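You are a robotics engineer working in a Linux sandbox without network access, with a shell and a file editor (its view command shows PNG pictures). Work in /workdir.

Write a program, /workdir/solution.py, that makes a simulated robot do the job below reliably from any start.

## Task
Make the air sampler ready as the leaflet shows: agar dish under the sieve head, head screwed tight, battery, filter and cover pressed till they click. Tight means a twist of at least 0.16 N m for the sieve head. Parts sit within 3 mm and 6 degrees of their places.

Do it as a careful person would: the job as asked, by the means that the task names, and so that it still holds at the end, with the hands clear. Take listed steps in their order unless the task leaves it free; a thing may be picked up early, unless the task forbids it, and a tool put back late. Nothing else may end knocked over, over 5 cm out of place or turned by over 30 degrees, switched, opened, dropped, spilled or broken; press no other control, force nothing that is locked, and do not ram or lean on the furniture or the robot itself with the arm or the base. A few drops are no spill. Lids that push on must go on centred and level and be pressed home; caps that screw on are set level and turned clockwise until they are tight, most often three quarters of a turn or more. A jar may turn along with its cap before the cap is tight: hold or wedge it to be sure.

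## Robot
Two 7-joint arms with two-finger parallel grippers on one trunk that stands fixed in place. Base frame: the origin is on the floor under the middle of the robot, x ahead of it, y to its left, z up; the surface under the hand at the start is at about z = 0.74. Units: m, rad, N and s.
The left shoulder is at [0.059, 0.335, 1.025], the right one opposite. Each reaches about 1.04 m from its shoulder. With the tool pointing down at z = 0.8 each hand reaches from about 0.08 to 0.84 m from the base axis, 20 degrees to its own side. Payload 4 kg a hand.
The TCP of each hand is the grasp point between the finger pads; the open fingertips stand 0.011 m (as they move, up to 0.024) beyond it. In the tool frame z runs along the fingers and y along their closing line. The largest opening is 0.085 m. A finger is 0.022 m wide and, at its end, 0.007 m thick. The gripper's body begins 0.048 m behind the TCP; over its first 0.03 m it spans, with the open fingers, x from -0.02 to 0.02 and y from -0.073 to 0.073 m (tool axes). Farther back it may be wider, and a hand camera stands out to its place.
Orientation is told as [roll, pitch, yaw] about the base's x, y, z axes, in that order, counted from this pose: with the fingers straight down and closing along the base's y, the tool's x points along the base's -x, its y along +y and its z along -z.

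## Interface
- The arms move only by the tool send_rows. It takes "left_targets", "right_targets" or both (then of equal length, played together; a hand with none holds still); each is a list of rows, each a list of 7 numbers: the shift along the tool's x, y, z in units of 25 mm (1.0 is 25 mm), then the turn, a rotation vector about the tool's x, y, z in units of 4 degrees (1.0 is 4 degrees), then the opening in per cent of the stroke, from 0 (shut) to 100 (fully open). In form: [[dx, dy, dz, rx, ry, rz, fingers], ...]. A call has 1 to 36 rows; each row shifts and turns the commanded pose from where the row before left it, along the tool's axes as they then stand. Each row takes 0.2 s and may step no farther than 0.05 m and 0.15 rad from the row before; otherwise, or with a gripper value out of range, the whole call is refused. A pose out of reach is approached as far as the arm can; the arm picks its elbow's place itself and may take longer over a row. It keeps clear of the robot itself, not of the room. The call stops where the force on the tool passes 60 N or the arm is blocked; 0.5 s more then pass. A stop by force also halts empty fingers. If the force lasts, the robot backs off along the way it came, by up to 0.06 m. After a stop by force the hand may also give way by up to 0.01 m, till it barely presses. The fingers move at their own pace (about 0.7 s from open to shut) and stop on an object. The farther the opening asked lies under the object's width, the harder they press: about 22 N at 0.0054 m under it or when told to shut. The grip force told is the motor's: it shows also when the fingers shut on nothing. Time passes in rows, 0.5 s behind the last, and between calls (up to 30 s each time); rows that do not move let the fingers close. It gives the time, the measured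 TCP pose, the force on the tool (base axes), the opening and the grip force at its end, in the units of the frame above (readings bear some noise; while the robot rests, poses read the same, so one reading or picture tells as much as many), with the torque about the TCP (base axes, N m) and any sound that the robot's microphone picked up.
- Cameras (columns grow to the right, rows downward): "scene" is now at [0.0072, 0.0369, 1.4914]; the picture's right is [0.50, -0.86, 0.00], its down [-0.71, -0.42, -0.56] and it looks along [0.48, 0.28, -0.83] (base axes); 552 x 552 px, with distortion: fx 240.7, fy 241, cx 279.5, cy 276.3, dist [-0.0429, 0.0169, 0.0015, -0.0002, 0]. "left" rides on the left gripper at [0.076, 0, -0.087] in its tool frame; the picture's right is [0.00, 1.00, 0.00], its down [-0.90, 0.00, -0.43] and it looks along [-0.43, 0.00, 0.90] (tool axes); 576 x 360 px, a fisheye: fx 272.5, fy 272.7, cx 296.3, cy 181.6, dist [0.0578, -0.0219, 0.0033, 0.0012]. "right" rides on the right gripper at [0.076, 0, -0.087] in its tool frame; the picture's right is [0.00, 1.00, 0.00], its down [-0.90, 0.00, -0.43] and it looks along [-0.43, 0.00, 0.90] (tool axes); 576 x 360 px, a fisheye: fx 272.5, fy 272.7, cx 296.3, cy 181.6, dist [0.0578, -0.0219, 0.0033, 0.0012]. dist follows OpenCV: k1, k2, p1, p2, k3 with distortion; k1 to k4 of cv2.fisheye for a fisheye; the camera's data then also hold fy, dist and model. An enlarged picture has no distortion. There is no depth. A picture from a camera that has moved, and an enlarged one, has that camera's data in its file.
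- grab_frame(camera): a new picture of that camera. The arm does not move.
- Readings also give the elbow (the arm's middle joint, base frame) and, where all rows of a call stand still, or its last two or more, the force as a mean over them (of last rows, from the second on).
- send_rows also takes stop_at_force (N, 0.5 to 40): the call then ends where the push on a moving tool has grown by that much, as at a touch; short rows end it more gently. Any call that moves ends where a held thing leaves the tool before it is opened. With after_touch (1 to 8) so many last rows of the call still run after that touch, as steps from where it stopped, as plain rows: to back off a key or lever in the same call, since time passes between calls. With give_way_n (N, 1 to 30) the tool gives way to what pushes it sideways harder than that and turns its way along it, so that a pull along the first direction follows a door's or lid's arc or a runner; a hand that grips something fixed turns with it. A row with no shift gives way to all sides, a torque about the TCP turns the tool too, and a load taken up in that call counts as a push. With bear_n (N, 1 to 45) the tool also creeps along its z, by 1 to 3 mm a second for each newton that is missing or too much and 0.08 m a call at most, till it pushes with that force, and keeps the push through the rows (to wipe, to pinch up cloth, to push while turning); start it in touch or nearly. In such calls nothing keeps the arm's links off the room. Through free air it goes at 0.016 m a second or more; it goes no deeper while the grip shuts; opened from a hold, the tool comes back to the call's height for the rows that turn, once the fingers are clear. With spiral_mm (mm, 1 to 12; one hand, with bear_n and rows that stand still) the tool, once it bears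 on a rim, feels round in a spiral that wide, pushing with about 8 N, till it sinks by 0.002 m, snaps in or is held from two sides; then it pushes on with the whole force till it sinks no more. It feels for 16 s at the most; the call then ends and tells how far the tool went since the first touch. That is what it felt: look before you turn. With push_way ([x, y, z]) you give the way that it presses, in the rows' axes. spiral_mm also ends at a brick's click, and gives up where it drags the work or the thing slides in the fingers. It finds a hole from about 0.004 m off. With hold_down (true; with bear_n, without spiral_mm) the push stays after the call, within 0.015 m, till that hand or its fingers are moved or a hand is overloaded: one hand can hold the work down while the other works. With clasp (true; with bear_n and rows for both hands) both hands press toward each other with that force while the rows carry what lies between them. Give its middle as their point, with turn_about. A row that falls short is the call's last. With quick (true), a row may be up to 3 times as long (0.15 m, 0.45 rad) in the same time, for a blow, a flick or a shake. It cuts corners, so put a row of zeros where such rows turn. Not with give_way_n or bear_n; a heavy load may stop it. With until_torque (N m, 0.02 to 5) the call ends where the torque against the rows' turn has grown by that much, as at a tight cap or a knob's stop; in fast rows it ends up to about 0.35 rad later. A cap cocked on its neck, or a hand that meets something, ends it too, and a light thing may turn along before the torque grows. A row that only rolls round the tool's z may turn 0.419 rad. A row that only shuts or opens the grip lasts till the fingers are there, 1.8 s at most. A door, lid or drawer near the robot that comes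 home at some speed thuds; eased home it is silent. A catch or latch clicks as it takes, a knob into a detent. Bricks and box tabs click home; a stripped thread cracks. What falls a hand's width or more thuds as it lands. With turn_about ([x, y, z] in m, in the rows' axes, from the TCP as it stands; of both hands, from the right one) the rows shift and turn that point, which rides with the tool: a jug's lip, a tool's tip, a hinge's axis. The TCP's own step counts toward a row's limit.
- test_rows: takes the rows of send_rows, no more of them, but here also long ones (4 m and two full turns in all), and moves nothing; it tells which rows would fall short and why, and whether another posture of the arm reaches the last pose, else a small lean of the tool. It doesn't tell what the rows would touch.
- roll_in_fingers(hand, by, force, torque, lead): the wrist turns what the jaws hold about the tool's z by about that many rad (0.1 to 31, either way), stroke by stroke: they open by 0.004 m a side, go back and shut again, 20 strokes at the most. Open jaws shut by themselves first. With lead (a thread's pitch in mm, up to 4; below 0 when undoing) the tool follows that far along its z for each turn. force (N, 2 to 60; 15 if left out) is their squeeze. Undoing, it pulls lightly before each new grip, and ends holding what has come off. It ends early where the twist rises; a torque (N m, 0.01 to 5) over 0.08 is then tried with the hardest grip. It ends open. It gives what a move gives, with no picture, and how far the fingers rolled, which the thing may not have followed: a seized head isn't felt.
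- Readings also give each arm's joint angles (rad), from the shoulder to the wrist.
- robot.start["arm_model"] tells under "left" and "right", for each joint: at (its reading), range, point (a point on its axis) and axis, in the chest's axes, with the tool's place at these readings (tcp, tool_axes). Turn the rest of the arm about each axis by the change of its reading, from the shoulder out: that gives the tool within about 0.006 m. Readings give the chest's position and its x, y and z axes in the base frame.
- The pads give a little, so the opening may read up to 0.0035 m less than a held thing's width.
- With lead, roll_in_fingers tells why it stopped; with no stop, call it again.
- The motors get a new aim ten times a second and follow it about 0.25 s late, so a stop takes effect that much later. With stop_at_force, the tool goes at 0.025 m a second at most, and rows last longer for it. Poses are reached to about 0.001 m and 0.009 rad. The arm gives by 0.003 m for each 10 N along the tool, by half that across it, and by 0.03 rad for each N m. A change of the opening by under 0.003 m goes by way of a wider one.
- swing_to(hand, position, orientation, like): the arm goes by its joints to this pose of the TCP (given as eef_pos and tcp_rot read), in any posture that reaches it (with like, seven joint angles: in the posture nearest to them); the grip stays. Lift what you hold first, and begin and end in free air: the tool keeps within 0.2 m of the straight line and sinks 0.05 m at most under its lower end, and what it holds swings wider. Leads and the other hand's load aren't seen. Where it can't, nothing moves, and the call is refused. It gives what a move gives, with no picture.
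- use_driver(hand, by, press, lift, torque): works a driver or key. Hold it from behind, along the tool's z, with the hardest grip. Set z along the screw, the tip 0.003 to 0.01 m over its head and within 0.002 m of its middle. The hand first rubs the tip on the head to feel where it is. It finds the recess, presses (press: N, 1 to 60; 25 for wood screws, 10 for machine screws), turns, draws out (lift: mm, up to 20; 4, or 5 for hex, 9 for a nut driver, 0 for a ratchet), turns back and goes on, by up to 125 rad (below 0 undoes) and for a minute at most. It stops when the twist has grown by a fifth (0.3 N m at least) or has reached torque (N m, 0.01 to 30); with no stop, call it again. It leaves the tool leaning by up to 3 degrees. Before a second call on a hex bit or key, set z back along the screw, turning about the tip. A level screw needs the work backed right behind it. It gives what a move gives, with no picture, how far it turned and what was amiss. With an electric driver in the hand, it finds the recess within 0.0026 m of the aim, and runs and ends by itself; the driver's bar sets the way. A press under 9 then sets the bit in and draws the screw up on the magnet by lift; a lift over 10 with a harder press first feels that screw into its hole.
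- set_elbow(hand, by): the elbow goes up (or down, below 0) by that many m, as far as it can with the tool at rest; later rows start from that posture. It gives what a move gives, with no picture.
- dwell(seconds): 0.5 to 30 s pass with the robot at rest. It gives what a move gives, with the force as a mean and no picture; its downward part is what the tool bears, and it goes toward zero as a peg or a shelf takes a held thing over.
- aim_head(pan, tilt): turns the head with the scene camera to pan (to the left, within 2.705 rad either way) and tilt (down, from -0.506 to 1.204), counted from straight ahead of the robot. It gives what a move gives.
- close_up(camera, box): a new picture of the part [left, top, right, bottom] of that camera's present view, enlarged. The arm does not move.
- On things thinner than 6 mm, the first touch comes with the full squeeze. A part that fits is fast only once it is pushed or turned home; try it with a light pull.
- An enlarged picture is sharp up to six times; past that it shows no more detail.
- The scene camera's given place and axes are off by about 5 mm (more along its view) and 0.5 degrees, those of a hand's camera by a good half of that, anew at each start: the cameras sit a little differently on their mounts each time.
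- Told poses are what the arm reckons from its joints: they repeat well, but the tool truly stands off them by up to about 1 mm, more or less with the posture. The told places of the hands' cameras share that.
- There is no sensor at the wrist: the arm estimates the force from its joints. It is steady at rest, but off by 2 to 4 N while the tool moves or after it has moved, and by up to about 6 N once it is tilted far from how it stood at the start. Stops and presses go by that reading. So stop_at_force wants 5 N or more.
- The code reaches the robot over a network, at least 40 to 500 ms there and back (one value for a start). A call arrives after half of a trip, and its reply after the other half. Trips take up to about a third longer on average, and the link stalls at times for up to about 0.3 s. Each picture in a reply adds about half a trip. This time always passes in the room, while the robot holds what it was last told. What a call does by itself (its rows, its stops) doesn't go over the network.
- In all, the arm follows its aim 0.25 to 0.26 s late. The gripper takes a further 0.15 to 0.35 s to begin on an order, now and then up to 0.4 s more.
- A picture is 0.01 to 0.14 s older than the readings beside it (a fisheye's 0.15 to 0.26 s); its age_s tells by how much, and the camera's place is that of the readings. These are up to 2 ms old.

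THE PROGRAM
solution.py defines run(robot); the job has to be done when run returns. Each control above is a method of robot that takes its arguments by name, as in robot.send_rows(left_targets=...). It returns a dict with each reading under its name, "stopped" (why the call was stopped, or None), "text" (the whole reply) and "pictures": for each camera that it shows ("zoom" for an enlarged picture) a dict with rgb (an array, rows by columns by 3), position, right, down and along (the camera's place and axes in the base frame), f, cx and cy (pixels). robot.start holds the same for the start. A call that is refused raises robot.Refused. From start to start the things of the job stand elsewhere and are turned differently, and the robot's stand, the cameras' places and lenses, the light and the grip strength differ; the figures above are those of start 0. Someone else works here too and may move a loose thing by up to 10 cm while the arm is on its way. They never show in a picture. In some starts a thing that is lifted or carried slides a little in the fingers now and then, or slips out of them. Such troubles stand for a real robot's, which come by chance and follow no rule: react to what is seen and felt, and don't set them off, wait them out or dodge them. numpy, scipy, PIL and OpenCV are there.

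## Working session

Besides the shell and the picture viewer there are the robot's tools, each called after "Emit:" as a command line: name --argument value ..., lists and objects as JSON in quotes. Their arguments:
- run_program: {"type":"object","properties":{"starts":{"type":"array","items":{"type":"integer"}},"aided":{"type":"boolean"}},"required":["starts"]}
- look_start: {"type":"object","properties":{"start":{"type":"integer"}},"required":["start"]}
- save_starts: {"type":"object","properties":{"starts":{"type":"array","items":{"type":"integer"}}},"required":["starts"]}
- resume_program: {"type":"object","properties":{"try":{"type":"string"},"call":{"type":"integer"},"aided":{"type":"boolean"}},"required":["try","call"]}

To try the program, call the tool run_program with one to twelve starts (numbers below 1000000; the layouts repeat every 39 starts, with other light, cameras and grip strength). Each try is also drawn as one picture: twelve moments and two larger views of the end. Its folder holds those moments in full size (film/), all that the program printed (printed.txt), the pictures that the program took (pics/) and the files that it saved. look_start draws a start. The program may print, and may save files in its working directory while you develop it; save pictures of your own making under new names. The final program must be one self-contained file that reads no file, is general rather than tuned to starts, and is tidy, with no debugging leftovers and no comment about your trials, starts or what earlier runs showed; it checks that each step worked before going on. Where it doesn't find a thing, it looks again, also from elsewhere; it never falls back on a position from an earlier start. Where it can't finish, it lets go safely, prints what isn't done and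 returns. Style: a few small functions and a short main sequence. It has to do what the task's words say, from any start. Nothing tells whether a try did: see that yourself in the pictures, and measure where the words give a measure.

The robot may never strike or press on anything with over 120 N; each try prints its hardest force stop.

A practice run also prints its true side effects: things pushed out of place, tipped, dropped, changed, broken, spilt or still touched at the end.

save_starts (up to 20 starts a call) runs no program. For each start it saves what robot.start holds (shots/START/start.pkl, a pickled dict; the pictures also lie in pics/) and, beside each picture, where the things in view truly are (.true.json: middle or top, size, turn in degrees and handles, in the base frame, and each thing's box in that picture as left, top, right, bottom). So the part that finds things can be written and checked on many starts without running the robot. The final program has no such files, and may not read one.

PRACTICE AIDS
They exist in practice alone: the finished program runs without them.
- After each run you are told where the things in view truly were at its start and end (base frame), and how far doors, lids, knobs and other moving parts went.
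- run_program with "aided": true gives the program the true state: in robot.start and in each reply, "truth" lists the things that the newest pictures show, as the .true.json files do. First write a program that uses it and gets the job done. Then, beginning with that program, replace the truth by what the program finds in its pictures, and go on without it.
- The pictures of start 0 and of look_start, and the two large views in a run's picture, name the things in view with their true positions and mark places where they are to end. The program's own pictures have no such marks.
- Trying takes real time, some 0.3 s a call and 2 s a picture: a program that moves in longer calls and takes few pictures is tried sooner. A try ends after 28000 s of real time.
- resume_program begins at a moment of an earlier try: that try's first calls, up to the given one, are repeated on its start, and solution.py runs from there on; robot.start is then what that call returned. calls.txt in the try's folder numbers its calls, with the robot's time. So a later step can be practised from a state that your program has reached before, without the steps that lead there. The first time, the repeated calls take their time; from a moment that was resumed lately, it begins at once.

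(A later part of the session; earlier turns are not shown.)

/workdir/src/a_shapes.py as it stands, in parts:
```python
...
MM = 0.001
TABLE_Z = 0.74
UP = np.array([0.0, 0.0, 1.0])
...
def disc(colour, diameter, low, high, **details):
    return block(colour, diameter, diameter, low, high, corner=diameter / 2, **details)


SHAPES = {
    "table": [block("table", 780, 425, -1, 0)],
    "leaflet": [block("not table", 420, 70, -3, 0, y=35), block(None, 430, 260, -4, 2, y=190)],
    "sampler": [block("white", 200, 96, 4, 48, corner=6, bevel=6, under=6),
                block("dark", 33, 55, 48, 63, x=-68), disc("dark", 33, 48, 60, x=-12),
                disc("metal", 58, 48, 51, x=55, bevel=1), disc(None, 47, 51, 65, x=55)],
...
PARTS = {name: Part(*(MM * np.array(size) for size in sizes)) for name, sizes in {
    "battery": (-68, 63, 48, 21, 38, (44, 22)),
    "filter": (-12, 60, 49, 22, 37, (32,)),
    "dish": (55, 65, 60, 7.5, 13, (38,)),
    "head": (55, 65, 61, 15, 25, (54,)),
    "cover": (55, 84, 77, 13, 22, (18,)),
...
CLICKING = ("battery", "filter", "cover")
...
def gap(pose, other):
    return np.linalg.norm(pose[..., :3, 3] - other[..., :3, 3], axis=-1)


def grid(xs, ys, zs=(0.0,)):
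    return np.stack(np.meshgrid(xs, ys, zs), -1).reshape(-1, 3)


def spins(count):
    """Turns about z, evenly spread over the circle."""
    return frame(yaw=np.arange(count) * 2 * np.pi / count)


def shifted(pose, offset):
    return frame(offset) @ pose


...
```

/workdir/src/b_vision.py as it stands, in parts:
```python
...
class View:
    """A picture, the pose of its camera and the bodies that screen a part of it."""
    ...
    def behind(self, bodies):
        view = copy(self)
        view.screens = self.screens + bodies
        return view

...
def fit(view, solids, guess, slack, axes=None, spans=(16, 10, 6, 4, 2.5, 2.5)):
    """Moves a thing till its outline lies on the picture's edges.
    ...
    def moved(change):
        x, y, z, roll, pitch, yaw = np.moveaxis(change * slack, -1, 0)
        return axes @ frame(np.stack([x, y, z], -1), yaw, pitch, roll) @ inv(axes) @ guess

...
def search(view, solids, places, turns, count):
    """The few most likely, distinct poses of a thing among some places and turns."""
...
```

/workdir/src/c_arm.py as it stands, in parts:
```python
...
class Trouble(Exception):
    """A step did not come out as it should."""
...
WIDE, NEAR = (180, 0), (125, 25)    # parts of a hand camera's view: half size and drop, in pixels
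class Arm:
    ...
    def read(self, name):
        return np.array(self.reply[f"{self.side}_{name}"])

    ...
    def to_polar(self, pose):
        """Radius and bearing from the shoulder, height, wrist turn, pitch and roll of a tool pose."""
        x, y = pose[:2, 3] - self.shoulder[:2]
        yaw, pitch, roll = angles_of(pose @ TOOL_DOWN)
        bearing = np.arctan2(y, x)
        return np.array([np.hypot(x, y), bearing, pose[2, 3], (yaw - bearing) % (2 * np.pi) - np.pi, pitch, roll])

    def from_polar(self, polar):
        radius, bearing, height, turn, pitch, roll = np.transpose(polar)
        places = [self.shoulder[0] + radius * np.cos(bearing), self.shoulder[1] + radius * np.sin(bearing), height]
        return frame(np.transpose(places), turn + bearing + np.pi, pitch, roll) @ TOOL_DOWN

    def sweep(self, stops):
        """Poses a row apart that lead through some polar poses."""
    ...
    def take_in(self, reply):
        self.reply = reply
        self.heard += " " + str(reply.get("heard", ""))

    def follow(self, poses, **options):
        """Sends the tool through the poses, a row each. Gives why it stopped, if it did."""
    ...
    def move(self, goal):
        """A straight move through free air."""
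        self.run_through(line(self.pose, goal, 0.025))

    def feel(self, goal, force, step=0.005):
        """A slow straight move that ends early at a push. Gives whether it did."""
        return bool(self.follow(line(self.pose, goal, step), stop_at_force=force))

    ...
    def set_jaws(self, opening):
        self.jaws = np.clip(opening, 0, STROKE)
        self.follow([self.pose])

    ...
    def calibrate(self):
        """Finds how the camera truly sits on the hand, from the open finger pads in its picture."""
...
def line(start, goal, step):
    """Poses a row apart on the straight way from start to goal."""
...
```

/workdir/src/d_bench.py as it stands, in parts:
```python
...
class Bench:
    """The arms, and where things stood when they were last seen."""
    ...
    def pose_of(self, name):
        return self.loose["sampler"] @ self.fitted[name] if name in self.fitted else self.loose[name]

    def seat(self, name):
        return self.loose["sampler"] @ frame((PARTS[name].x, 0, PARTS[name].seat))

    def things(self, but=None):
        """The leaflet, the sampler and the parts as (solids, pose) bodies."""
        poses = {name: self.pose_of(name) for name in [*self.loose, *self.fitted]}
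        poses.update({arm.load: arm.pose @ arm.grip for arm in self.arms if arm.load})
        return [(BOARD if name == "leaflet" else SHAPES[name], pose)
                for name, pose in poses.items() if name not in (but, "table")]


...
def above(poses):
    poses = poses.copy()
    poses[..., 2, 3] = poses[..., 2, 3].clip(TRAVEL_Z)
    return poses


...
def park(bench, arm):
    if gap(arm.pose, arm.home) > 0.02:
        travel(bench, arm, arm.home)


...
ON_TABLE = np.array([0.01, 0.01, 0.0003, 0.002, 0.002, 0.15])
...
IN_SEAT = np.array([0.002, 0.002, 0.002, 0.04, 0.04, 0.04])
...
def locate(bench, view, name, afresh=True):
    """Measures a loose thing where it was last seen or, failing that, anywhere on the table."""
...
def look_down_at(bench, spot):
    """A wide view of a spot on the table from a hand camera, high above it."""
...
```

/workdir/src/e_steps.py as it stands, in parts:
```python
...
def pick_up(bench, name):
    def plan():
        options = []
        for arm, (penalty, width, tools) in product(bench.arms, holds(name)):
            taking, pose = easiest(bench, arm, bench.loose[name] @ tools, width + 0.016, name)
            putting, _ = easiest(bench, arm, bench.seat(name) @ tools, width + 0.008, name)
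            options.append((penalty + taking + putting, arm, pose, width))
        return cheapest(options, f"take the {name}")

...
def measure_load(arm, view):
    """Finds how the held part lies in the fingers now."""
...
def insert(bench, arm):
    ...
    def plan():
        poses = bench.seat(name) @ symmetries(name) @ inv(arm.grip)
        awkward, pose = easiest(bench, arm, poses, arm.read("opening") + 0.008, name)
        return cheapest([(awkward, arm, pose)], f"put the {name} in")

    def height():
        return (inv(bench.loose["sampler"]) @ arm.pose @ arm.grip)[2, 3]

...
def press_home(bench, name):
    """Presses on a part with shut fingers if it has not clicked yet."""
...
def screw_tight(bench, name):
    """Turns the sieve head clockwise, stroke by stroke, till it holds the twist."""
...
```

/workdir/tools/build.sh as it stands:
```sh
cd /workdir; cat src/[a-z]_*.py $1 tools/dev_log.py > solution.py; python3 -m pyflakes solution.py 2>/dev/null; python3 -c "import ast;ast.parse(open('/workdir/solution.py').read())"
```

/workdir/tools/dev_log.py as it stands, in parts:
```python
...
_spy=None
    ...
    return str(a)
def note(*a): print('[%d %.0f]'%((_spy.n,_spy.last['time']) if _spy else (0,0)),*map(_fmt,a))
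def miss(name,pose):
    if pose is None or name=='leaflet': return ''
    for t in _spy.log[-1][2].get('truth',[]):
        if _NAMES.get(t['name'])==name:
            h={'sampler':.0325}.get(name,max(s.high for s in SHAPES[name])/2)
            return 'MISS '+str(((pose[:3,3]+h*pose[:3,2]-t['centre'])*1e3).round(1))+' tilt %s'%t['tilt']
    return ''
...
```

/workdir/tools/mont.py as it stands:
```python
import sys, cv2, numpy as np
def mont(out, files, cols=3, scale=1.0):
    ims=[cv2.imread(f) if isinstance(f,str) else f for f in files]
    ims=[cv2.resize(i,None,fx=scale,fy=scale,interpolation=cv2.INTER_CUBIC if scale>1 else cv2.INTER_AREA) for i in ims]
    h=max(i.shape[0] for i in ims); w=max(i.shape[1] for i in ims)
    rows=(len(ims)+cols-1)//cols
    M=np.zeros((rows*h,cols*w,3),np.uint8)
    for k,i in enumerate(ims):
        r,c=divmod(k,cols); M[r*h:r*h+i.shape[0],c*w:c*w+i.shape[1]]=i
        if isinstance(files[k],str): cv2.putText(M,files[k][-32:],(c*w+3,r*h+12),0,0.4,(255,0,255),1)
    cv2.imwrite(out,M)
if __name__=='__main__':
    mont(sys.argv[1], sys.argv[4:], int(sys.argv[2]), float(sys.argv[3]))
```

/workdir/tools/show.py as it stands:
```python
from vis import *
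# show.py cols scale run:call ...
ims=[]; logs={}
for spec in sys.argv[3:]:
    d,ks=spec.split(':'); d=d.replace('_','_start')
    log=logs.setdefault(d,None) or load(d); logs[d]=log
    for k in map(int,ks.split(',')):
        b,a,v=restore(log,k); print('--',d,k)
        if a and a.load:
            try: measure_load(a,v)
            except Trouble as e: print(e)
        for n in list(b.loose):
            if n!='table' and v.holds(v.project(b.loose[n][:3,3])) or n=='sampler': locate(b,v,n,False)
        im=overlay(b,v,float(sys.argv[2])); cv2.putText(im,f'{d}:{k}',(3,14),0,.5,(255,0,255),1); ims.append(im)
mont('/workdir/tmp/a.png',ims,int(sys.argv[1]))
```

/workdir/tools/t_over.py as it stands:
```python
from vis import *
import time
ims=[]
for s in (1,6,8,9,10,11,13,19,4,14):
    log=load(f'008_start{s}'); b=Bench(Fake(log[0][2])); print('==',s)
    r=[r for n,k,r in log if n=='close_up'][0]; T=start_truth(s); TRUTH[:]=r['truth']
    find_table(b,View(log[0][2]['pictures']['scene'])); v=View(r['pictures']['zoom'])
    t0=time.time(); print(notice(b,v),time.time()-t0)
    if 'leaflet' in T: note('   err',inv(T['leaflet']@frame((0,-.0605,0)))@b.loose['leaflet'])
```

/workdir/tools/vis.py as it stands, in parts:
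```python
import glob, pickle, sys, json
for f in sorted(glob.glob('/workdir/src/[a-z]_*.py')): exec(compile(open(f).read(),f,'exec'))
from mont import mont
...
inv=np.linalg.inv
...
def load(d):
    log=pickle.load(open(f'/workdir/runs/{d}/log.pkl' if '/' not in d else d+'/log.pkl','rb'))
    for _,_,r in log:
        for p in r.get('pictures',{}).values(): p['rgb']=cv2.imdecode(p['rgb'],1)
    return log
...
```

View /workdir/tmp/a.png

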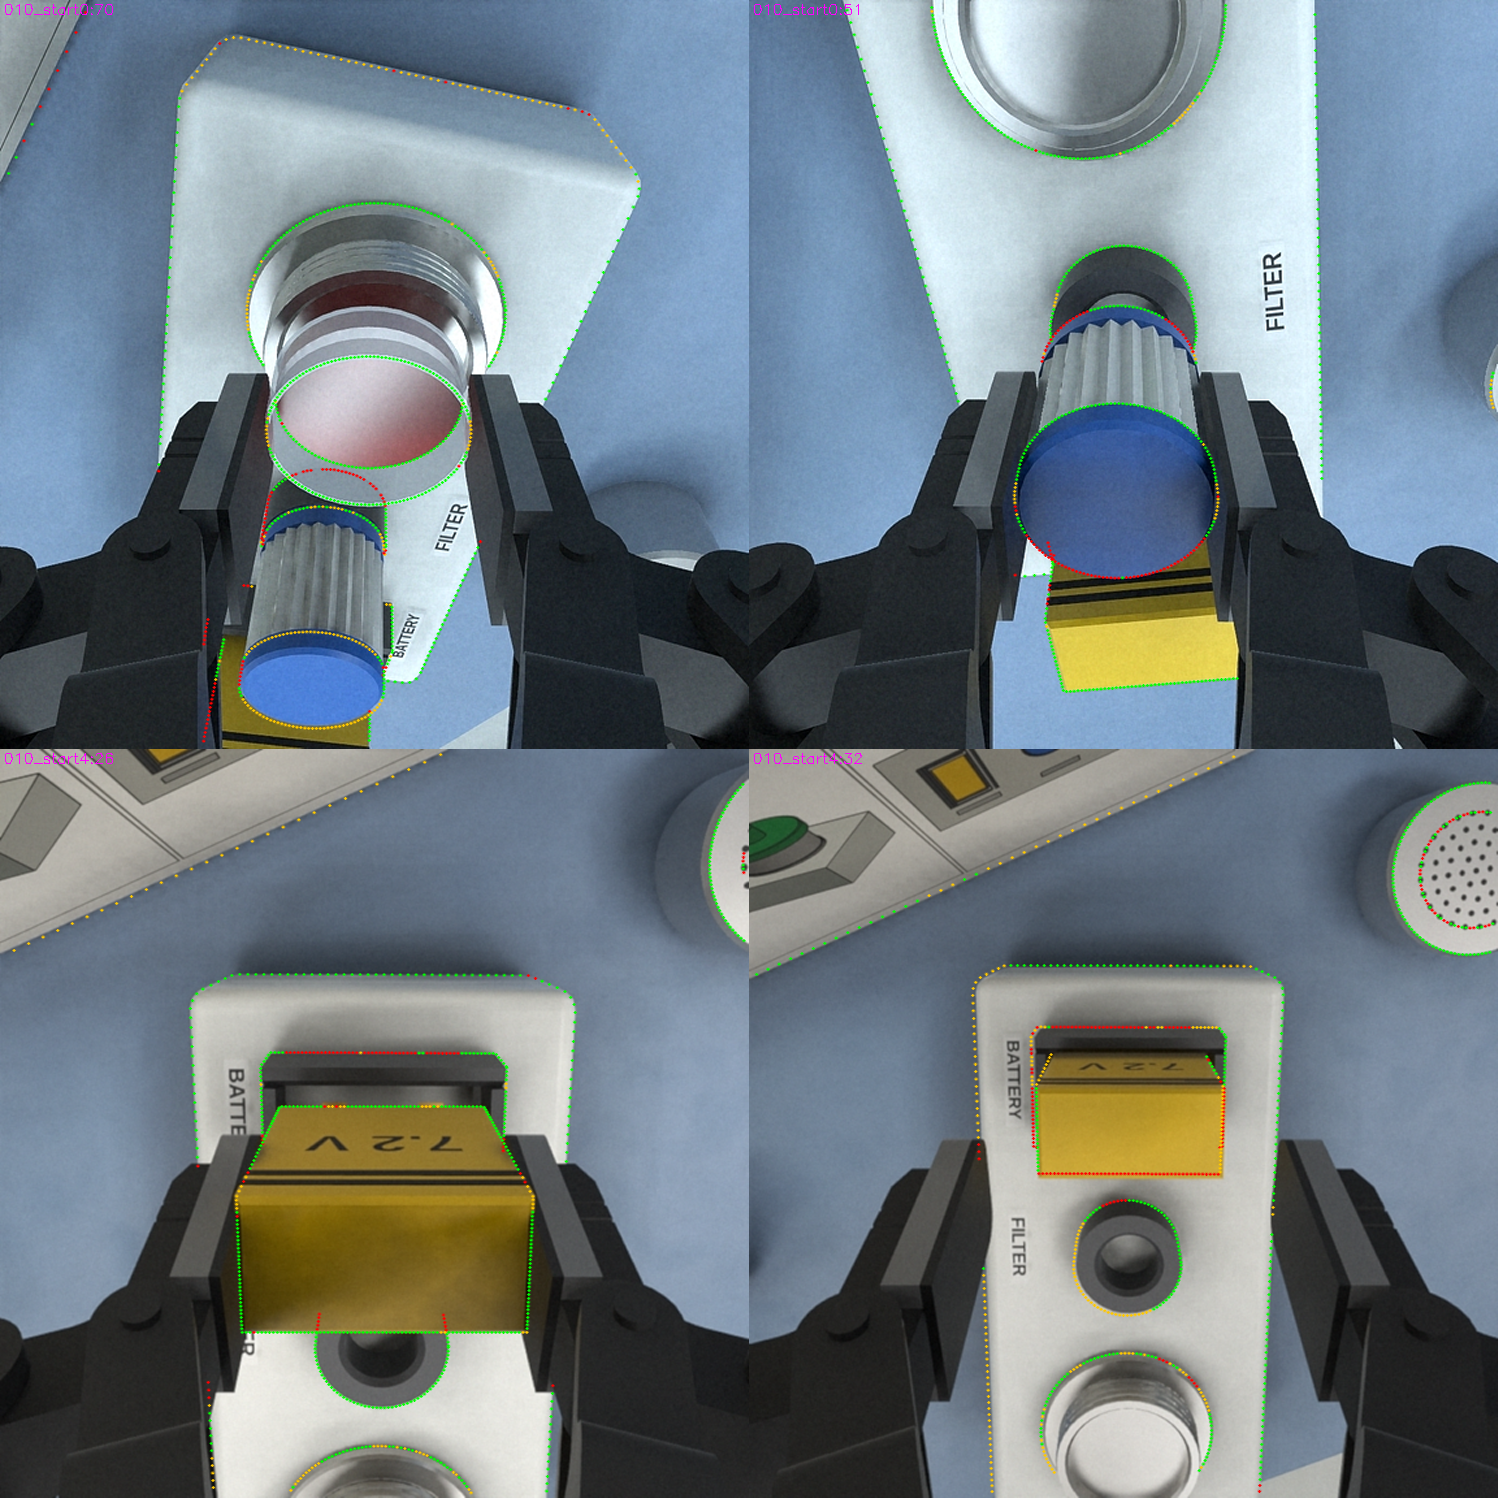

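```bash
cd /workdir && cat > tools/ed.py <<'E'
def ed(f,*pairs):
    p='/workdir/src/'+{'a':'a_shapes','b':'b_vision','c':'c_arm','d':'d_bench','e':'e_steps'}[f]+'.py'; s=open(p).read()
    for a,b in zip(pairs[::2],pairs[1::2]):
        if isinstance(a,tuple):
            i=s.index(a[0]); j=s.index(a[1],i) if a[1] else len(s); s=s[:i]+b+s[j:]
        else:
            assert s.count(a)==1,(a,s.count(a)); s=s.replace(a,b)
    open(p,'w').write(s)
E
cd tools && python3 - <<'E'
from ed import ed
ed('a','x=11, y=-8.75','x=11, y=-9.55','y=-10.2, corner=5','y=-11, corner=5',
 '''disc("rim", 36.9, 15.1, 15.11), disc(None, 38, 0, 15, wall=1)],''','''disc("rim", 36.9, 15.1, 15.11),
             disc(None, 36, 0, 6), disc(None, 38, 0, 15, wall=1)],''')
ed('b','''    gate = np.roll(share, 4, 1) * (1 - np.roll(share, -4, 1))
''','''    gate = np.maximum(np.roll(share, 4, 1) * (1 - np.roll(share, -4, 1)), 0.3 * (span < 5))
''',
'''    return moved(change), np.mean((merit > 0.1) & (np.abs(error) < 1.2))''',
'''    near_enough = np.clip(0.5 * MM * view.picture["f"] / gap(view.pose, guess), 1.2, 2)
    return moved(change), np.mean((merit > 0.08) & (np.abs(error) < near_enough))''')
ed('c',('        if support < 0.6:','def line('),'''        if support > self.mount_support:
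            self.mount, self.mount_support = inv(pose) @ view.pose, support


''','''        self.home = self.pose
''','''        self.mount_support = 0.0
        self.home = self.pose
''')
ed('d','''    _, bearing, _, turn, _, _ = arm.to_polar(arm.pose)
    arm.move(arm.from_polar([0.3, bearing, 1.0, turn, 0, 0]))
''','''    _, bearing, height, turn, _, _ = arm.to_polar(arm.pose)
    arm.move(arm.from_polar([0.3, bearing, max(height, 1.0), turn, 0, 0]))
''','''    arc = arm.sweep(''','''    arm.calibrate()
    arc = arm.sweep(''','''    arm.home = arc[max(clear.sum() - 1, 0)]
    park(bench, arm)
''','''    arm.home = arc[max(clear.sum() - 1, 0)]
    park(bench, arm)
    if arm.mount_support < 0.8:
        arm.calibrate()
    if arm.mount_support < 0.5:
        raise Trouble(f"the {arm.side} camera does not show the finger pads clearly")
''','0.0003, 0.002, 0.002, 0.15','0.0003, 0.004, 0.004, 0.15','        if support > 0.6:\n','        if support > 0.58:\n',
'''        note("  local", name, support, pose, miss(name, pose))
''','''        if support: note("  local", name, support, pose, miss(name, pose))
''','''    note("  search", name,''','''    if sightings: note("  search", name,''',
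('def find_table','def resting_poses'),'''def find_table(bench):
    """Looks for the table round the spot that the head looks at, and turns the head till it shows."""
    for pan in (None, 0.0, 0.6, -0.6, 1.2, -1.2):
        if pan is not None:
            bench.robot.aim_head(pan=pan, tilt=0.95)
        view = View(bench.robot.grab_frame(camera="scene")["pictures"]["scene"])
        spot = view.pose[:3, 3] + view.pose[:3, 2] * (TABLE_Z - view.pose[2, 3]) / view.pose[2, 2]
        places = spot + grid(*[np.arange(-0.36, 0.37, 0.02)] * 2)
        for score, guess in search(view, SHAPES["table"], places, spins(72)[36:], 1):
            pose, support = fit(view, SHAPES["table"], guess, ON_TABLE * [3, 3, 0, 0, 0, 1])
            note("table", score, support, pose)
            if support > 0.42:
                return pose
    raise Trouble("the table is nowhere to be seen")


''')
ed('e','''    find_table(bench, View(bench.robot.start["pictures"]["scene"]))
''','''    bench.loose["table"] = find_table(bench)
''',
('    arm.move(above(plan()[1]))','    if "snap" in arm.heard:\n        bench.clicked.add(name)\n    bench.fitted'),
'''    poised, entered = (part.mouth - part.seat + 0.006) * UP, (part.mouth + part.seat) / 2
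    goal = plan()[1]
    arm.move(above(goal))
    arm.heard = ""
    if arm.feel(shifted(goal, poised), 9) and gap(arm.pose, shifted(goal, poised)) > 0.003:
        raise Trouble(f"the {name} met something above its seat")
    view = arm.look(NEAR)
    measure_load(arm, view)
    if not locate(bench, view, "sampler", afresh=False):
        raise Trouble("the sampler is no longer where it was")
    goal = plan()[1]
    note("correction", (goal - arm.pose)[:3, 3] * 1e3)
    way_in = np.vstack([line(arm.pose, shifted(goal, poised - 0.003 * UP), 0.002),
                        line(shifted(goal, poised - 0.003 * UP), shifted(goal, -0.002 * UP), 0.002)])
    arm.follow(way_in, stop_at_force=7)
    note("down", height(), (goal - arm.pose)[:3, 3] * 1e3, arm.read("force"))
    if height() > entered:
        arm.follow([arm.pose] * 3, bear_n=8, spiral_mm=3, push_way=(-arm.pose[2, :3]).tolist())
        note("spiral", height(), (goal - arm.pose)[:3, 3] * 1e3, arm.read("force"))
    if height() > entered:
        raise Trouble(f"the {name} did not enter its seat")
    if name in CLICKING and "snap" not in arm.heard:
        arm.feel(shifted(arm.pose, (part.seat - height() - 0.012) * UP), 22, 0.002)
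        note("pressed", height(), arm.read("force"))
''',
('def inspect','def press_home'),'''def inspect(bench, arm, name):
    """Checks by a hand camera that a part sits where it belongs; if not, it counts as loose again."""
    def measure(view):
        if not locate(bench, view, "sampler"):
            return None, 0
        return fit(view.behind(bench.things(name)), SHAPES[name], bench.pose_of(name), IN_SEAT)

    room = 0.006 if name in CLICKING and name not in bench.clicked else 0.003
    for look in (lambda: arm.look(NEAR), lambda: look_down_at(bench, bench.seat(name)[:3, 3] - 0.06 * UP)):
        pose, support = measure(look())
        if support: note("  inspect", name, support, inv(bench.pose_of(name)) @ pose, miss(name, pose))
        if support > 0.45 and gap(pose, bench.pose_of(name)) < room and pose[2, 2] > np.cos(np.radians(5)):
            return
    del bench.fitted[name]
    bench.clicked.discard(name)
    if support > 0.45:
        bench.loose[name] = pose
    raise Trouble(f"the {name} does not sit in its place")


''',
('def run(robot)',None),'''def back_off(bench):
    """Lifts the hands clear, with what they still hold."""
    for arm in bench.arms:
        arm.take_in(bench.robot.dwell(seconds=0.5))
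        if arm.read("opening") < arm.jaws + 0.002:
            arm.load = None
        if not arm.load:
            arm.set_jaws(arm.read("opening") + 0.006)
        arm.move(above(arm.pose))


def install(bench, name):
    if name not in bench.fitted:
        insert(bench, next((arm for arm in bench.arms if arm.load), None) or pick_up(bench, name))
    if name in CLICKING and name not in bench.clicked:
        press_home(bench, name)
    if name == "head":
        screw_tight(bench, name)


def withdraw(bench):
    for arm in bench.arms:
        park(bench, arm)


def persevere(step, bench, *details):
    """Does a step, backing off and starting it again after a trouble. Gives whether it got done."""
    for attempt in range(6):
        try:
            if attempt:
                back_off(bench)
            step(bench, *details)
            return True
        except (Trouble, bench.robot.Refused) as trouble:
            print("Trouble:", trouble)
    return False


def run(robot):
    bench, to_do = Bench(robot), list(PARTS)
    if persevere(get_ready, bench):
        while to_do and persevere(install, bench, to_do[0]):
            to_do.pop(0)
    persevere(withdraw, bench)
    print("Not fitted: " + ", ".join(to_do) if to_do else "The air sampler is ready.")
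''','''    if name in bench.clicked:
        return
''','')
E
python3 - <<'E'
s=open('/workdir/tools/dev_log.py').read()
s=s.replace("def note(*a): print('[%d %.0f]'%((_spy.n,_spy.last['time']) if _spy else (0,0)),*map(_fmt,a))",
"""import builtins as _bi_
def note(*a): _bi_.print('[%d %.0f]'%((_spy.n,_spy.last['time']) if _spy else (0,0)),*map(_fmt,a),file=open('notes.txt','a'))
def print(*a): note('PRINT',*a); _bi_.print('[%d]'%_spy.n,*a)""")
open('/workdir/tools/dev_log.py','w').write(s)
E
python3 show.py 2 1.3 010_0:70,51 010_4:26,32,17; python3 t_over.py | grep -e ^table -e '^\[' | cut -c1-90; sh build.sh
```

```text
-- 010_start0 70
  load 0.957 <466.4 264.4 811.4 | -5.8 -0.6 0.1> MISS [ 0.3 -0.7 -0.1] tilt 1 slid <-0.0 -0.0 0.1 | -0.0 -0.0 0.0>
  local sampler 0.658 <442.5 314.6 740.2 | -65.8 -0.2 0.1> MISS [ 0.4 -0.3  0.7] tilt 0
-- 010_start0 51
  load 0.913 <438.4 326.3 806.1 | -5.8 -0.3 0.1> MISS [ 0.2  0.3 -1.4] tilt 0 slid <-0.0 -0.0 0.0 | 0.0 0.0 -0.0>
  local sampler 0.934 <442.8 314.7 740.1 | -65.9 0.0 0.1> MISS [ 0.8 -0.3  0.6] tilt 0
-- 010_start4 26
  load 0.931 <641.6 -64.0 808.3 | 112.1 -0.0 0.1> MISS [-0.3  1.  -1.3] tilt 1 slid <-0.1 0.0 0.0 | -0.0 0.2 0.0>
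  local sampler 0.886 <616.5 -2.6 739.8 | 111.9 0.0 0.0> MISS [-0.5 -0.6  0.3] tilt 0
  local head 0.923 <564.9 -166.2 739.9 | 0.2 -0.0 -0.0> MISS [ 0.9 -0.2  0.1] tilt 0
-- 010_start4 32
  local sampler 0.684 <616.0 -2.4 739.4 | 111.9 -0.0 -0.0> MISS [-1.  -0.4 -0.1] tilt 0
  local head 0.795 <564.6 -165.6 739.9 | 1.7 0.0 -0.0> MISS [0.6 0.4 0. ] tilt 0
-- 010_start4 17
  local sampler 0.946 <617.9 -1.8 740.0 | 112.3 0.0 -0.0> MISS [0.9 0.2 0.5] tilt 0
  local battery 1 <711.1 99.1 740.0 | 138.2 0.0 0.0> MISS [0.1 0.2 0.4] tilt 0
  local filter 1 <762.6 76.8 740.0 | 0.7 0.0 -0.0> MISS [-0.4 -0.2  0.5] tilt 0
Traceback (most recent call last):
  File "/workdir/tools/t_over.py", line 7, in <module>
    find_table(b,View(log[0][2]['pictures']['scene'])); v=View(r['pictures']['zoom'])
    ~~~~~~~~~~^^^^^^^^^^^^^^^^^^^^^^^^^^^^^^^^^^^^^^^^
TypeError: find_table() takes 1 positional argument but 2 were given
```

Emit:
run_program --starts '[0,4,1,6]' --aided true

```text
start 0: the program ran to its end; ended at 293 s after 142 calls; force stops 0; side effects: none; picture: runs/011_start0/film.png
truly, at the start (base frame, m): air sampler middle [0.442, 0.315, 0.772], turned -66.0 degrees; agar dish middle [0.307, 0.207, 0.747], turned 32.0 degrees; battery pack middle [0.495, 0.627, 0.765], turned -16.0 degrees; exhaust filter middle [0.335, 0.548, 0.764], turned 86.0 degrees; sieve head middle [0.306, 0.315, 0.756], turned 169.0 degrees; dust cover middle [0.405, 0.125, 0.753], turned 119.0 degrees; leaflet middle [0.616, 0.342, 0.887], turned -90.0 degrees
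truly, at the end (base frame, m): air sampler middle [0.442, 0.315, 0.772], turned -66.0 degrees; agar dish middle [0.465, 0.265, 0.807], turned 35.0 degrees; battery pack middle [0.414, 0.377, 0.813], turned -66.0 degrees; exhaust filter middle [0.437, 0.326, 0.814], turned 90.0 degrees; sieve head middle [0.465, 0.265, 0.808], turned -166.0 degrees; dust cover middle [0.465, 0.265, 0.831], turned 115.0 degrees; tin middle [0.178, 0.88, 0.748], turned -90.0 degrees; logger middle [0.108, 0.955, 0.748], turned -6.0 degrees
[142] The air sampler is ready.

start 4: the program ran to its end; ended at 2115 s after 1580 calls; force stops 0; side effects: none; picture: runs/011_start4/film.png
truly, at the start (base frame, m): air sampler middle [0.617, -0.002, 0.772], turned 112.0 degrees; agar dish middle [0.553, -0.269, 0.747], turned 81.0 degrees; battery pack middle [0.711, 0.099, 0.765], turned 138.0 degrees; exhaust filter middle [0.763, 0.077, 0.764], turned -80.0 degrees; sieve head middle [0.564, -0.166, 0.756], turned 31.0 degrees; dust cover middle [0.425, -0.172, 0.753], turned -14.0 degrees
truly, at the end (base frame, m): air sampler middle [0.616, -0.001, 0.772], turned 112.0 degrees; agar dish middle [0.595, 0.05, 0.807], turned 73.0 degrees; battery pack middle [0.641, -0.064, 0.813], turned 112.0 degrees; exhaust filter middle [0.62, -0.012, 0.814], turned -76.0 degrees; sieve head middle [0.595, 0.05, 0.808], turned 15.0 degrees; dust cover middle [0.425, -0.172, 0.753], turned -14.0 degrees
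[333] Trouble: the head does not come tight
[582] Trouble: the head does not come tight
[831] Trouble: the head does not come tight
[1080] Trouble: the head does not come tight
[1329] Trouble: the head does not come tight
[1578] Trouble: the head does not come tight
[1580] Not fitted: head, cover

start 1: the program ran to its end; ended at 122 s after 80 calls; force stops 0; side effects: none; picture: runs/011_start1/film.png
truly, at the start (base frame, m): air sampler middle [0.364, 0.406, 0.772], turned -69.0 degrees; agar dish middle [0.226, 0.614, 0.747], turned -118.0 degrees; battery pack middle [0.391, 0.601, 0.765], turned -9.0 degrees; exhaust filter middle [0.474, 0.642, 0.764], turned 86.0 degrees; sieve head middle [0.426, 0.218, 0.756], turned 77.0 degrees; dust cover middle [0.295, 0.236, 0.753], turned -110.0 degrees; leaflet middle [0.566, 0.392, 0.887], turned -91.0 degrees
truly, at the end (base frame, m): air sampler middle [0.364, 0.406, 0.772], turned -69.0 degrees; agar dish middle [0.226, 0.614, 0.747], turned -118.0 degrees; battery pack middle [0.364, 0.648, 0.751], turned -170.0 degrees; exhaust filter middle [0.474, 0.642, 0.764], turned 86.0 degrees; sieve head middle [0.426, 0.218, 0.756], turned 77.0 degrees; dust cover middle [0.295, 0.236, 0.753], turned -110.0 degrees; tin middle [0.128, 0.93, 0.748], turned -90.0 degrees
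[22] Trouble: stopped in row 5 (left hand): the held thing left the tool; the commanded pose is now the measured one
[39] Trouble: the battery is no longer where it was
[49] Trouble: the battery is no longer where it was
[59] Trouble: the battery is no longer where it was
[69] Trouble: the battery is no longer where it was
[79] Trouble: the battery is no longer where it was
[80] Not fitted: battery, filter, dish, head, cover

start 6: the program ran to its end; ended at 2164 s after 1582 calls; force stops 0; side effects: none; picture: runs/011_start6/film.png
truly, at the start (base frame, m): air sampler middle [0.641, -0.113, 0.772], turned -131.0 degrees; agar dish middle [0.546, -0.049, 0.747], turned 11.0 degrees; battery pack middle [0.603, 0.036, 0.765], turned 72.0 degrees; exhaust filter middle [0.696, 0.165, 0.764], turned 156.0 degrees; sieve head middle [0.531, -0.342, 0.756], turned -49.0 degrees; dust cover middle [0.386, -0.263, 0.753], turned -37.0 degrees; leaflet middle [0.759, -0.179, 0.887], turned -135.0 degrees
truly, at the end (base frame, m): air sampler middle [0.625, -0.121, 0.772], turned -137.0 degrees; agar dish middle [0.585, -0.159, 0.807], turned -9.0 degrees; battery pack middle [0.675, -0.075, 0.813], turned 43.0 degrees; exhaust filter middle [0.634, -0.113, 0.814], turned 148.0 degrees; sieve head middle [0.585, -0.159, 0.808], turned -57.0 degrees; dust cover middle [0.386, -0.263, 0.753], turned -37.0 degrees
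[335] Trouble: the head does not come tight
[584] Trouble: the head does not come tight
[833] Trouble: the head does not come tight
[1082] Trouble: the head does not come tight
[1331] Trouble: the head does not come tight
[1580] Trouble: the head does not come tight
[1582] Not fitted: head, cover
```

```bash
cd /workdir/runs; for s in 0 4 6; do echo == $s; grep -e stroke -e until_t -e gripped -e 'turn the head' 011_start$s/notes.txt | head -32 | cut -c1-150; done
```

```text
== 0
[21 50] gripped 0.044 21.6
[39 82] gripped 0.0316 20.9
[56 109] gripped 0.0372 21.3
[73 135] gripped 0.0549 21.6
[84 152] plan turn the head 1.29 left <465.1 264.9 837.5 | 174.3 0.2 0.1> 2.094
[86 155] plan turn the head 1.239 left <464.9 264.6 837.5 | 174.3 0.2 0.1> 2.094
[90 167] stroke 18.85 2.096 twist 0 [-2.5  1.9  3.1] <465.3 264.6 836.7 | 54.2 -0.1 -0.0>
[94 178] stroke 16.75 2.093 twist 0.15 [0.2 2.7 2. ] <464.6 262.5 834.5 | 54.5 0.2 0.1>
[98 189] stroke 14.66 2.089 twist 0.04 [-0.4  0.7  3.9] <465.2 264.9 833.4 | 54.2 0.1 -0.1>
[102 201] stroke 12.57 2.097 twist 0.11 [3.4 0.8 1.3] <464.3 263.9 834.1 | 54.1 -0.3 0.8>
[106 212] stroke 10.47 2.098 twist 0.01 [-2.5  2.4  2.7] <465.5 264.6 832.2 | 54.2 0.2 0.6>
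[110 224] stroke 8.377 2.096 twist 0.15 [0.6 2.5 1.8] <465.1 264.4 830.8 | 54.3 -0.5 -0.2>
[114 235] stroke 6.281 2.091 twist 0.1 [-0.2  5.3  2.6] <465.8 265.1 830.3 | 54.7 0.1 0.3>
[118 246] stroke 4.19 2.092 twist 0 [0.5 4.8 2.1] <464.9 264.1 828.9 | 54.4 -0.3 0.1>
[122 257] stroke 2.098 1.789 twist 0.22 [-1.6  1.5  3.3] <465.4 262.6 827.4 | 70.8 -0.2 -0.1>
[130 269] gripped 0.018 21.7
== 4
[22 56] gripped 0.044 30.5
[40 83] gripped 0.0312 23.2
[60 124] gripped 0.0376 23.8
[77 147] gripped 0.0544 31.4
[88 162] plan turn the head 1.23 left <595.7 48.8 836.5 | 172.0 0.1 0.2> 2.094
[92 181] plan turn the head 1.198 left <595.6 49.0 836.6 | 171.9 0.2 0.2> 2.094
[96 192] stroke 18.85 2.097 twist -0.06 [-0.2  2.5  0.5] <596.1 48.6 835.1 | 51.7 0.2 0.3>
[100 202] stroke 16.75 2.099 twist 0.01 [-0.2 -0.4 -0.3] <595.6 49.0 834.5 | 52.0 -0.2 0.7>
[104 212] stroke 14.65 2.093 twist -0.01 [-0.3 -0.2 -0.1] <595.9 49.0 833.4 | 52.2 0.4 0.4>
[108 222] stroke 12.56 2.098 twist 0.09 [-1.4  0.1  2.2] <595.5 48.7 831.9 | 51.5 0.2 0.3>
[112 233] stroke 10.46 2.097 twist -0.02 [-0.1  1.9  0.4] <594.8 46.5 830.5 | 51.9 0.1 0.4>
[116 244] stroke 8.366 2.098 twist 0.05 [-1.3  2.9  2.4] <595.4 48.8 831.1 | 51.9 0.1 0.6>
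[120 255] stroke 6.268 2.1 twist 0.03 [-1.9  3.2  4.7] <595.7 48.8 830.0 | 52.1 0.2 0.4>
[124 265] stroke 4.168 2.093 twist 0.02 [-0.2  2.6  2.6] <595.5 47.4 826.8 | 52.1 0.3 -0.1>
[128 275] stroke 2.075 1.768 twist 0.15 [1.3 0.5 0.5] <595.1 48.3 827.3 | 70.3 0.3 0.3>
[131 282]    .. send_rows {'until_torque': 0.35} stopped in row 4 (left hand): the torque grew by the amount asked; the commanded pose is now the meas
[132 283] stroke 0.3065 0.329 twist -0.28 [-0.2  0.5  0.9] <595.3 49.3 827.7 | 153.3 0.1 0.2>
[135 287]    .. send_rows {'until_torque': 0.35} stopped in row 3 (left hand): the torque grew by the amount asked; the commanded pose is now the meas
[136 288] stroke 0 0.085 twist -0.25 [-0.1  0.4  0.9] <595.6 49.2 828.1 | 167.8 0.1 0.2>
[139 292]    .. send_rows {'until_torque': 0.35} stopped in row 3 (left hand): the torque grew by the amount asked; the commanded pose is now the meas
[140 293] stroke 0 0.192 twist -0.26 [ 0.  -0.2  0.2] <596.0 48.9 827.9 | 161.5 0.1 0.0>
[143 297]    .. send_rows {'until_torque': 0.35} stopped in row 3 (left hand): the torque grew by the amount asked; the commanded pose is now the meas
[144 298] stroke 0 0.192 twist -0.2 [1.2 0.2 0.1] <595.6 49.1 827.8 | 161.6 0.1 0.1>
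[147 302]    .. send_rows {'until_torque': 0.35} stopped in row 2 (left hand): the torque grew by the amount asked; the commanded pose is now the meas
[148 303] stroke 0 0.04901 twist -0.23 [-0.7  0.8  0.3] <594.8 49.3 827.4 | 169.8 0.1 0.3>
[151 306]    .. send_rows {'until_torque': 0.35} stopped in row 3 (left hand): the torque grew by the amount asked; the commanded pose is now the meas
[152 308] stroke 0 0.201 twist -0.06 [ 0.1  0.6 -0.1] <595.8 49.0 827.8 | 160.7 0.1 0.1>
[155 311]    .. send_rows {'until_torque': 0.35} stopped in row 2 (left hand): the torque grew by the amount asked; the commanded pose is now the meas
[156 313] stroke 0 0.008996 twist -0.09 [-0.4  0.1  0.2] <595.1 49.2 827.9 | 171.5 0.1 0.1>
[159 316]    .. send_rows {'until_torque': 0.35} stopped in row 3 (left hand): the torque grew by the amount asked; the commanded pose is now the meas
[160 318] stroke 0 0.187 twist -0.19 [-0.1  0.1  0.2] <596.2 49.0 827.8 | 161.3 0.1 0.0>
[163 322]    .. send_rows {'until_torque': 0.35} stopped in row 2 (left hand): the torque grew by the amount asked; the commanded pose is now the meas
== 6
[23 67] gripped 0.0441 35.2
[43 112] gripped 0.0312 21.4
[61 137] gripped 0.0374 28.1
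[81 181] gripped 0.0542 35.6
[92 197] plan turn the head 1.266 right <604.6 -154.7 837.1 | -71.1 0.2 0.2> 2.094
[94 199] plan turn the head 1.196 right <604.5 -155.1 837.2 | -71.1 0.2 0.2> 2.094
[98 210] stroke 18.85 2.097 twist -0.02 [0.5 1.2 3.1] <604.3 -155.1 836.0 | 168.6 0.4 -0.1>
[102 221] stroke 16.75 2.098 twist 0.02 [ 0.4 -1.8  0.8] <604.6 -154.7 835.0 | 168.8 0.1 0.0>
[106 231] stroke 14.65 2.09 twist 0.08 [-0.7 -0.4  0.3] <604.7 -154.9 833.7 | 168.9 0.3 0.4>
[110 241] stroke 12.56 2.089 twist 0.06 [-1.8 -1.1  3.4] <605.4 -155.0 832.5 | 169.2 0.0 0.0>
[114 251] stroke 10.47 2.101 twist 0.14 [1.4 3.7 2.5] <604.8 -156.1 831.1 | 168.8 0.3 0.4>
[118 262] stroke 8.374 2.103 twist 0.06 [ 0.4 -1.4  4.4] <604.9 -153.9 831.1 | 168.8 0.2 0.2>
[122 273] stroke 6.27 2.096 twist 0.08 [-2.7  1.3  3.1] <604.8 -155.0 830.6 | 168.6 0.1 0.3>
[126 284] stroke 4.174 2.103 twist -0.04 [-0.3  0.9  2.5] <603.9 -154.8 828.1 | 169.3 0.2 0.0>
[130 294] stroke 2.071 1.77 twist 0.16 [-1.  -1.   2.8] <604.2 -154.9 827.8 | -173.1 0.7 -0.1>
[133 301]    .. send_rows {'until_torque': 0.35} stopped in row 4 (right hand): the torque grew by the amount asked; the commanded pose is now the mea
[134 302] stroke 0.3011 0.319 twist -0.3 [-0.1  2.  -0.2] <604.1 -155.0 828.4 | -88.6 0.1 0.2>
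[137 307]    .. send_rows {'until_torque': 0.35} stopped in row 3 (right hand): the torque grew by the amount asked; the commanded pose is now the mea
[138 308] stroke 0 0.252 twist -0.15 [0.4 1.5 0.5] <604.2 -155.1 828.4 | -85.4 0.0 0.2>
[141 312]    .. send_rows {'until_torque': 0.35} stopped in row 2 (right hand): the torque grew by the amount asked; the commanded pose is now the mea
[142 313] stroke 0 0.036 twist -0.24 [-0.2  1.2  0.2] <604.3 -155.0 828.3 | -72.4 0.4 -0.1>
[145 317]    .. send_rows {'until_torque': 0.35} stopped in row 3 (right hand): the torque grew by the amount asked; the commanded pose is now the mea
[146 318] stroke 0 0.126 twist -0.31 [-0.4 -1.  -0.4] <604.5 -155.2 828.2 | -78.1 0.2 0.3>
[149 322]    .. send_rows {'until_torque': 0.35} stopped in row 3 (right hand): the torque grew by the amount asked; the commanded pose is now the mea
[150 324] stroke 0 0.248 twist -0.09 [-0.4  0.6  0.9] <604.4 -155.8 828.2 | -85.6 0.0 0.2>
[153 327]    .. send_rows {'until_torque': 0.35} stopped in row 2 (right hand): the torque grew by the amount asked; the commanded pose is now the mea
[154 328] stroke 0 0.04299 twist -0.22 [ 0.1 -0.3 -0.1] <604.1 -154.7 828.3 | -72.6 0.4 0.2>
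[157 333]    .. send_rows {'until_torque': 0.35} stopped in row 3 (right hand): the torque grew by the amount asked; the commanded pose is now the mea
[158 334] stroke 0 0.239 twist -0.24 [-0.4  0.6  0.6] <604.1 -152.9 828.6 | -85.0 0.3 0.1>
[161 338]    .. send_rows {'until_torque': 0.35} stopped in row 2 (right hand): the torque grew by the amount asked; the commanded pose is now the mea
[162 339] stroke 0 0.043 twist -0.11 [-1.2  1.6 -0.1] <604.3 -155.5 828.5 | -73.6 -0.1 0.0>
[165 343]    .. send_rows {'until_torque': 0.35} stopped in row 3 (right hand): the torque grew by the amount asked; the commanded pose is now the mea
```

```bash
cd /workdir/tools; python3 - <<'E'
from vis import *
for d,side,ks in (('011_start4','left',range(121,153)),('011_start0','left',range(111,124))):
  log=load(d)
  for k in ks:
    n,a,r=log[k]
    if n!='send_rows': continue
    h=[(t['yaw'],t['centre'][2]) for t in r.get('truth',[]) if t['name']=='sieve head']
    rows=np.array(a[side+'_targets'])
    print(k,len(rows),'%.0f'%(rows[:,5].sum()*4),'%.0f'%rows[0,6],r['time'],'%.1f'%np.degrees(r[side+'_tcp_rot'][2]),r[side+'_force'],r[side+'_moment'],r[side+'_opening'],h)
E
grep -n -i -e twist -e ' M ' ../runs/006_start0/printed.txt | tail -22 | cut -c1-230
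```

```text
121 16 -120 73 258.5 172.3 [0.7, -0.3, 0.0] [0.05, 0.16, -0.1] 0.0621 [(-106.0, 0.81)]
122 1 0 0 260.2 172.1 [-0.9, 3.5, -0.2] [0.01, 0.07, -0.07] 0.0544 [(-106.0, 0.81)]
123 15 120 0 263.8 52.2 [-0.9, 3.0, 0.8] [0.1, -0.05, 0.0] 0.0544 [(133.0, 0.809)]
124 1 0 73 265.0 52.1 [-0.7, 0.4, -1.8] [-0.04, -0.03, -0.02] 0.0624 [(133.0, 0.809)]
125 15 -120 73 268.6 171.8 [-0.1, 1.3, -0.4] [-0.19, 0.03, -0.08] 0.0624 [(133.0, 0.809)]
126 1 0 0 270.3 171.8 [2.4, 1.2, -0.5] [-0.22, 0.07, -0.11] 0.0547 [(133.0, 0.809)]
127 13 102 0 273.5 70.5 [0.0, 0.4, -0.3] [-0.06, -0.06, 0.11] 0.0544 [(32.0, 0.808)]
128 1 0 73 275.0 70.3 [-1.3, -0.1, -0.8] [0.02, -0.15, -0.04] 0.0616 [(32.0, 0.808)]
129 13 -102 73 278.2 171.7 [0.1, 0.4, -0.3] [0.07, -0.03, -0.17] 0.0616 [(32.0, 0.808)]
130 1 -0 0 280.1 171.7 [-0.3, 0.1, 2.0] [0.16, -0.06, -0.06] 0.0547 [(32.0, 0.808)]
131 4 29 0 281.5 152.8 [-0.1, 0.3, 1.4] [0.22, 0.03, -0.3] 0.0547 [(17.0, 0.808)]
132 1 0 73 282.7 153.3 [0.1, -0.2, 0.5] [0.17, -0.04, -0.02] 0.0621 [(17.0, 0.808)]
133 3 -19 73 283.9 172.2 [-1.0, 1.3, -1.4] [-0.13, -0.04, 0.01] 0.0621 [(17.0, 0.808)]
134 1 -0 0 285.6 172.2 [-0.5, 0.8, -2.0] [-0.09, -0.1, -0.02] 0.0547 [(17.0, 0.808)]
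135 4 29 0 286.6 167.3 [0.5, 1.0, 0.0] [-0.02, 0.14, -0.38] 0.0541 [(21.0, 0.808)]
136 1 0 73 287.8 167.8 [0.6, 0.6, -0.9] [-0.05, 0.18, -0.13] 0.0624 [(21.0, 0.808)]
137 1 -4 73 288.6 171.9 [0.0, 1.7, -0.1] [-0.14, 0.01, -0.07] 0.0624 [(21.0, 0.808)]
138 1 -0 0 290.3 171.9 [-0.2, 1.1, 0.0] [-0.1, 0.0, -0.04] 0.0544 [(21.0, 0.808)]
139 4 29 0 291.5 160.9 [-0.9, 1.2, 0.1] [-0.11, -0.1, -0.38] 0.0547 [(21.0, 0.808)]
140 1 0 73 292.7 161.5 [-0.9, 1.4, -0.1] [-0.11, -0.08, -0.12] 0.0616 [(21.0, 0.808)]
141 2 -10 73 293.7 172.1 [0.0, 0.5, -0.7] [-0.02, 0.08, -0.06] 0.0616 [(21.0, 0.808)]
142 1 -0 0 295.4 172.1 [-0.1, 0.4, -0.6] [0.03, 0.05, -0.1] 0.0544 [(21.0, 0.808)]
143 4 29 0 296.6 161.1 [1.1, 0.5, -0.8] [0.06, 0.11, -0.16] 0.0541 [(16.0, 0.808)]
144 1 0 73 298.0 161.6 [-0.1, 0.3, -0.9] [0.04, 0.08, 0.04] 0.0624 [(16.0, 0.808)]
145 2 -10 73 299.0 172.2 [-1.1, 0.6, -0.5] [-0.05, -0.1, 0.05] 0.0624 [(16.0, 0.808)]
146 1 0 0 300.6 172.1 [-0.8, 0.2, -0.2] [0.01, -0.14, -0.07] 0.0547 [(16.0, 0.808)]
147 4 29 0 301.6 169.3 [-0.9, 1.6, 0.0] [-0.15, 0.09, -0.33] 0.0544 [(19.0, 0.808)]
148 1 0 73 302.8 169.8 [-0.2, 0.8, -0.3] [-0.02, -0.01, -0.1] 0.0627 [(19.0, 0.808)]
149 1 -2 73 303.6 171.7 [0.2, 0.7, -0.4] [0.02, 0.07, -0.1] 0.0627 [(19.0, 0.808)]
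150 1 -0 0 305.3 171.7 [-0.4, 1.1, -0.7] [-0.18, 0.04, -0.11] 0.0547 [(19.0, 0.808)]
151 4 29 0 306.5 160.2 [0.4, 1.0, -0.8] [-0.1, 0.02, -0.14] 0.0541 [(15.0, 0.808)]
152 1 -0 73 307.7 160.7 [0.3, 0.4, -0.7] [-0.03, -0.01, -0.08] 0.0624 [(15.0, 0.808)]
111 15 -120 73 227.3 174.4 [-1.5, -1.4, -0.7] [0.24, -0.16, 0.0] 0.062 [(173.0, 0.811)]
112 1 -0 0 229.2 174.5 [-1.1, 0.7, 0.0] [0.35, -0.49, 0.03] 0.0549 [(173.0, 0.811)]
113 15 120 0 233.0 54.7 [-1.6, 4.0, 2.7] [0.0, -0.42, 0.1] 0.0549 [(53.0, 0.81)]
114 1 -0 73 234.8 54.7 [-1.4, -1.3, 0.1] [0.12, -0.33, 0.0] 0.0623 [(53.0, 0.81)]
115 15 -120 73 238.6 174.4 [-0.7, -1.3, 0.8] [0.01, -0.13, -0.06] 0.0623 [(53.0, 0.81)]
116 1 -0 0 240.5 174.3 [1.0, 3.0, 0.1] [0.01, -0.2, -0.11] 0.0542 [(53.0, 0.81)]
117 15 120 0 244.3 54.4 [-0.5, 4.2, 3.3] [-0.05, -0.27, 0.1] 0.0539 [(-68.0, 0.809)]
118 1 -0 73 246.2 54.4 [-1.0, -0.6, 1.2] [-0.03, -0.16, 0.1] 0.0623 [(-68.0, 0.809)]
119 15 -120 73 250.0 174.0 [-1.0, -1.2, 1.5] [0.07, -0.2, 0.1] 0.0623 [(-68.0, 0.809)]
120 1 0 0 251.9 173.8 [-1.8, 1.4, 1.0] [0.31, -0.31, 0.09] 0.0549 [(-68.0, 0.809)]
121 13 103 0 255.3 71.3 [-3.0, 1.3, 4.8] [-0.03, -0.34, 0.27] 0.0539 [(-166.0, 0.808)]
122 1 0 73 256.9 70.8 [-1.4, -0.2, 1.5] [-0.08, -0.15, 0.05] 0.0623 [(-166.0, 0.808)]
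123 4 -0 73 258.6 70.8 [-0.7, -0.1, -0.8] [-0.12, -0.15, -0.18] 0.0623 [(-166.0, 0.808)]
```

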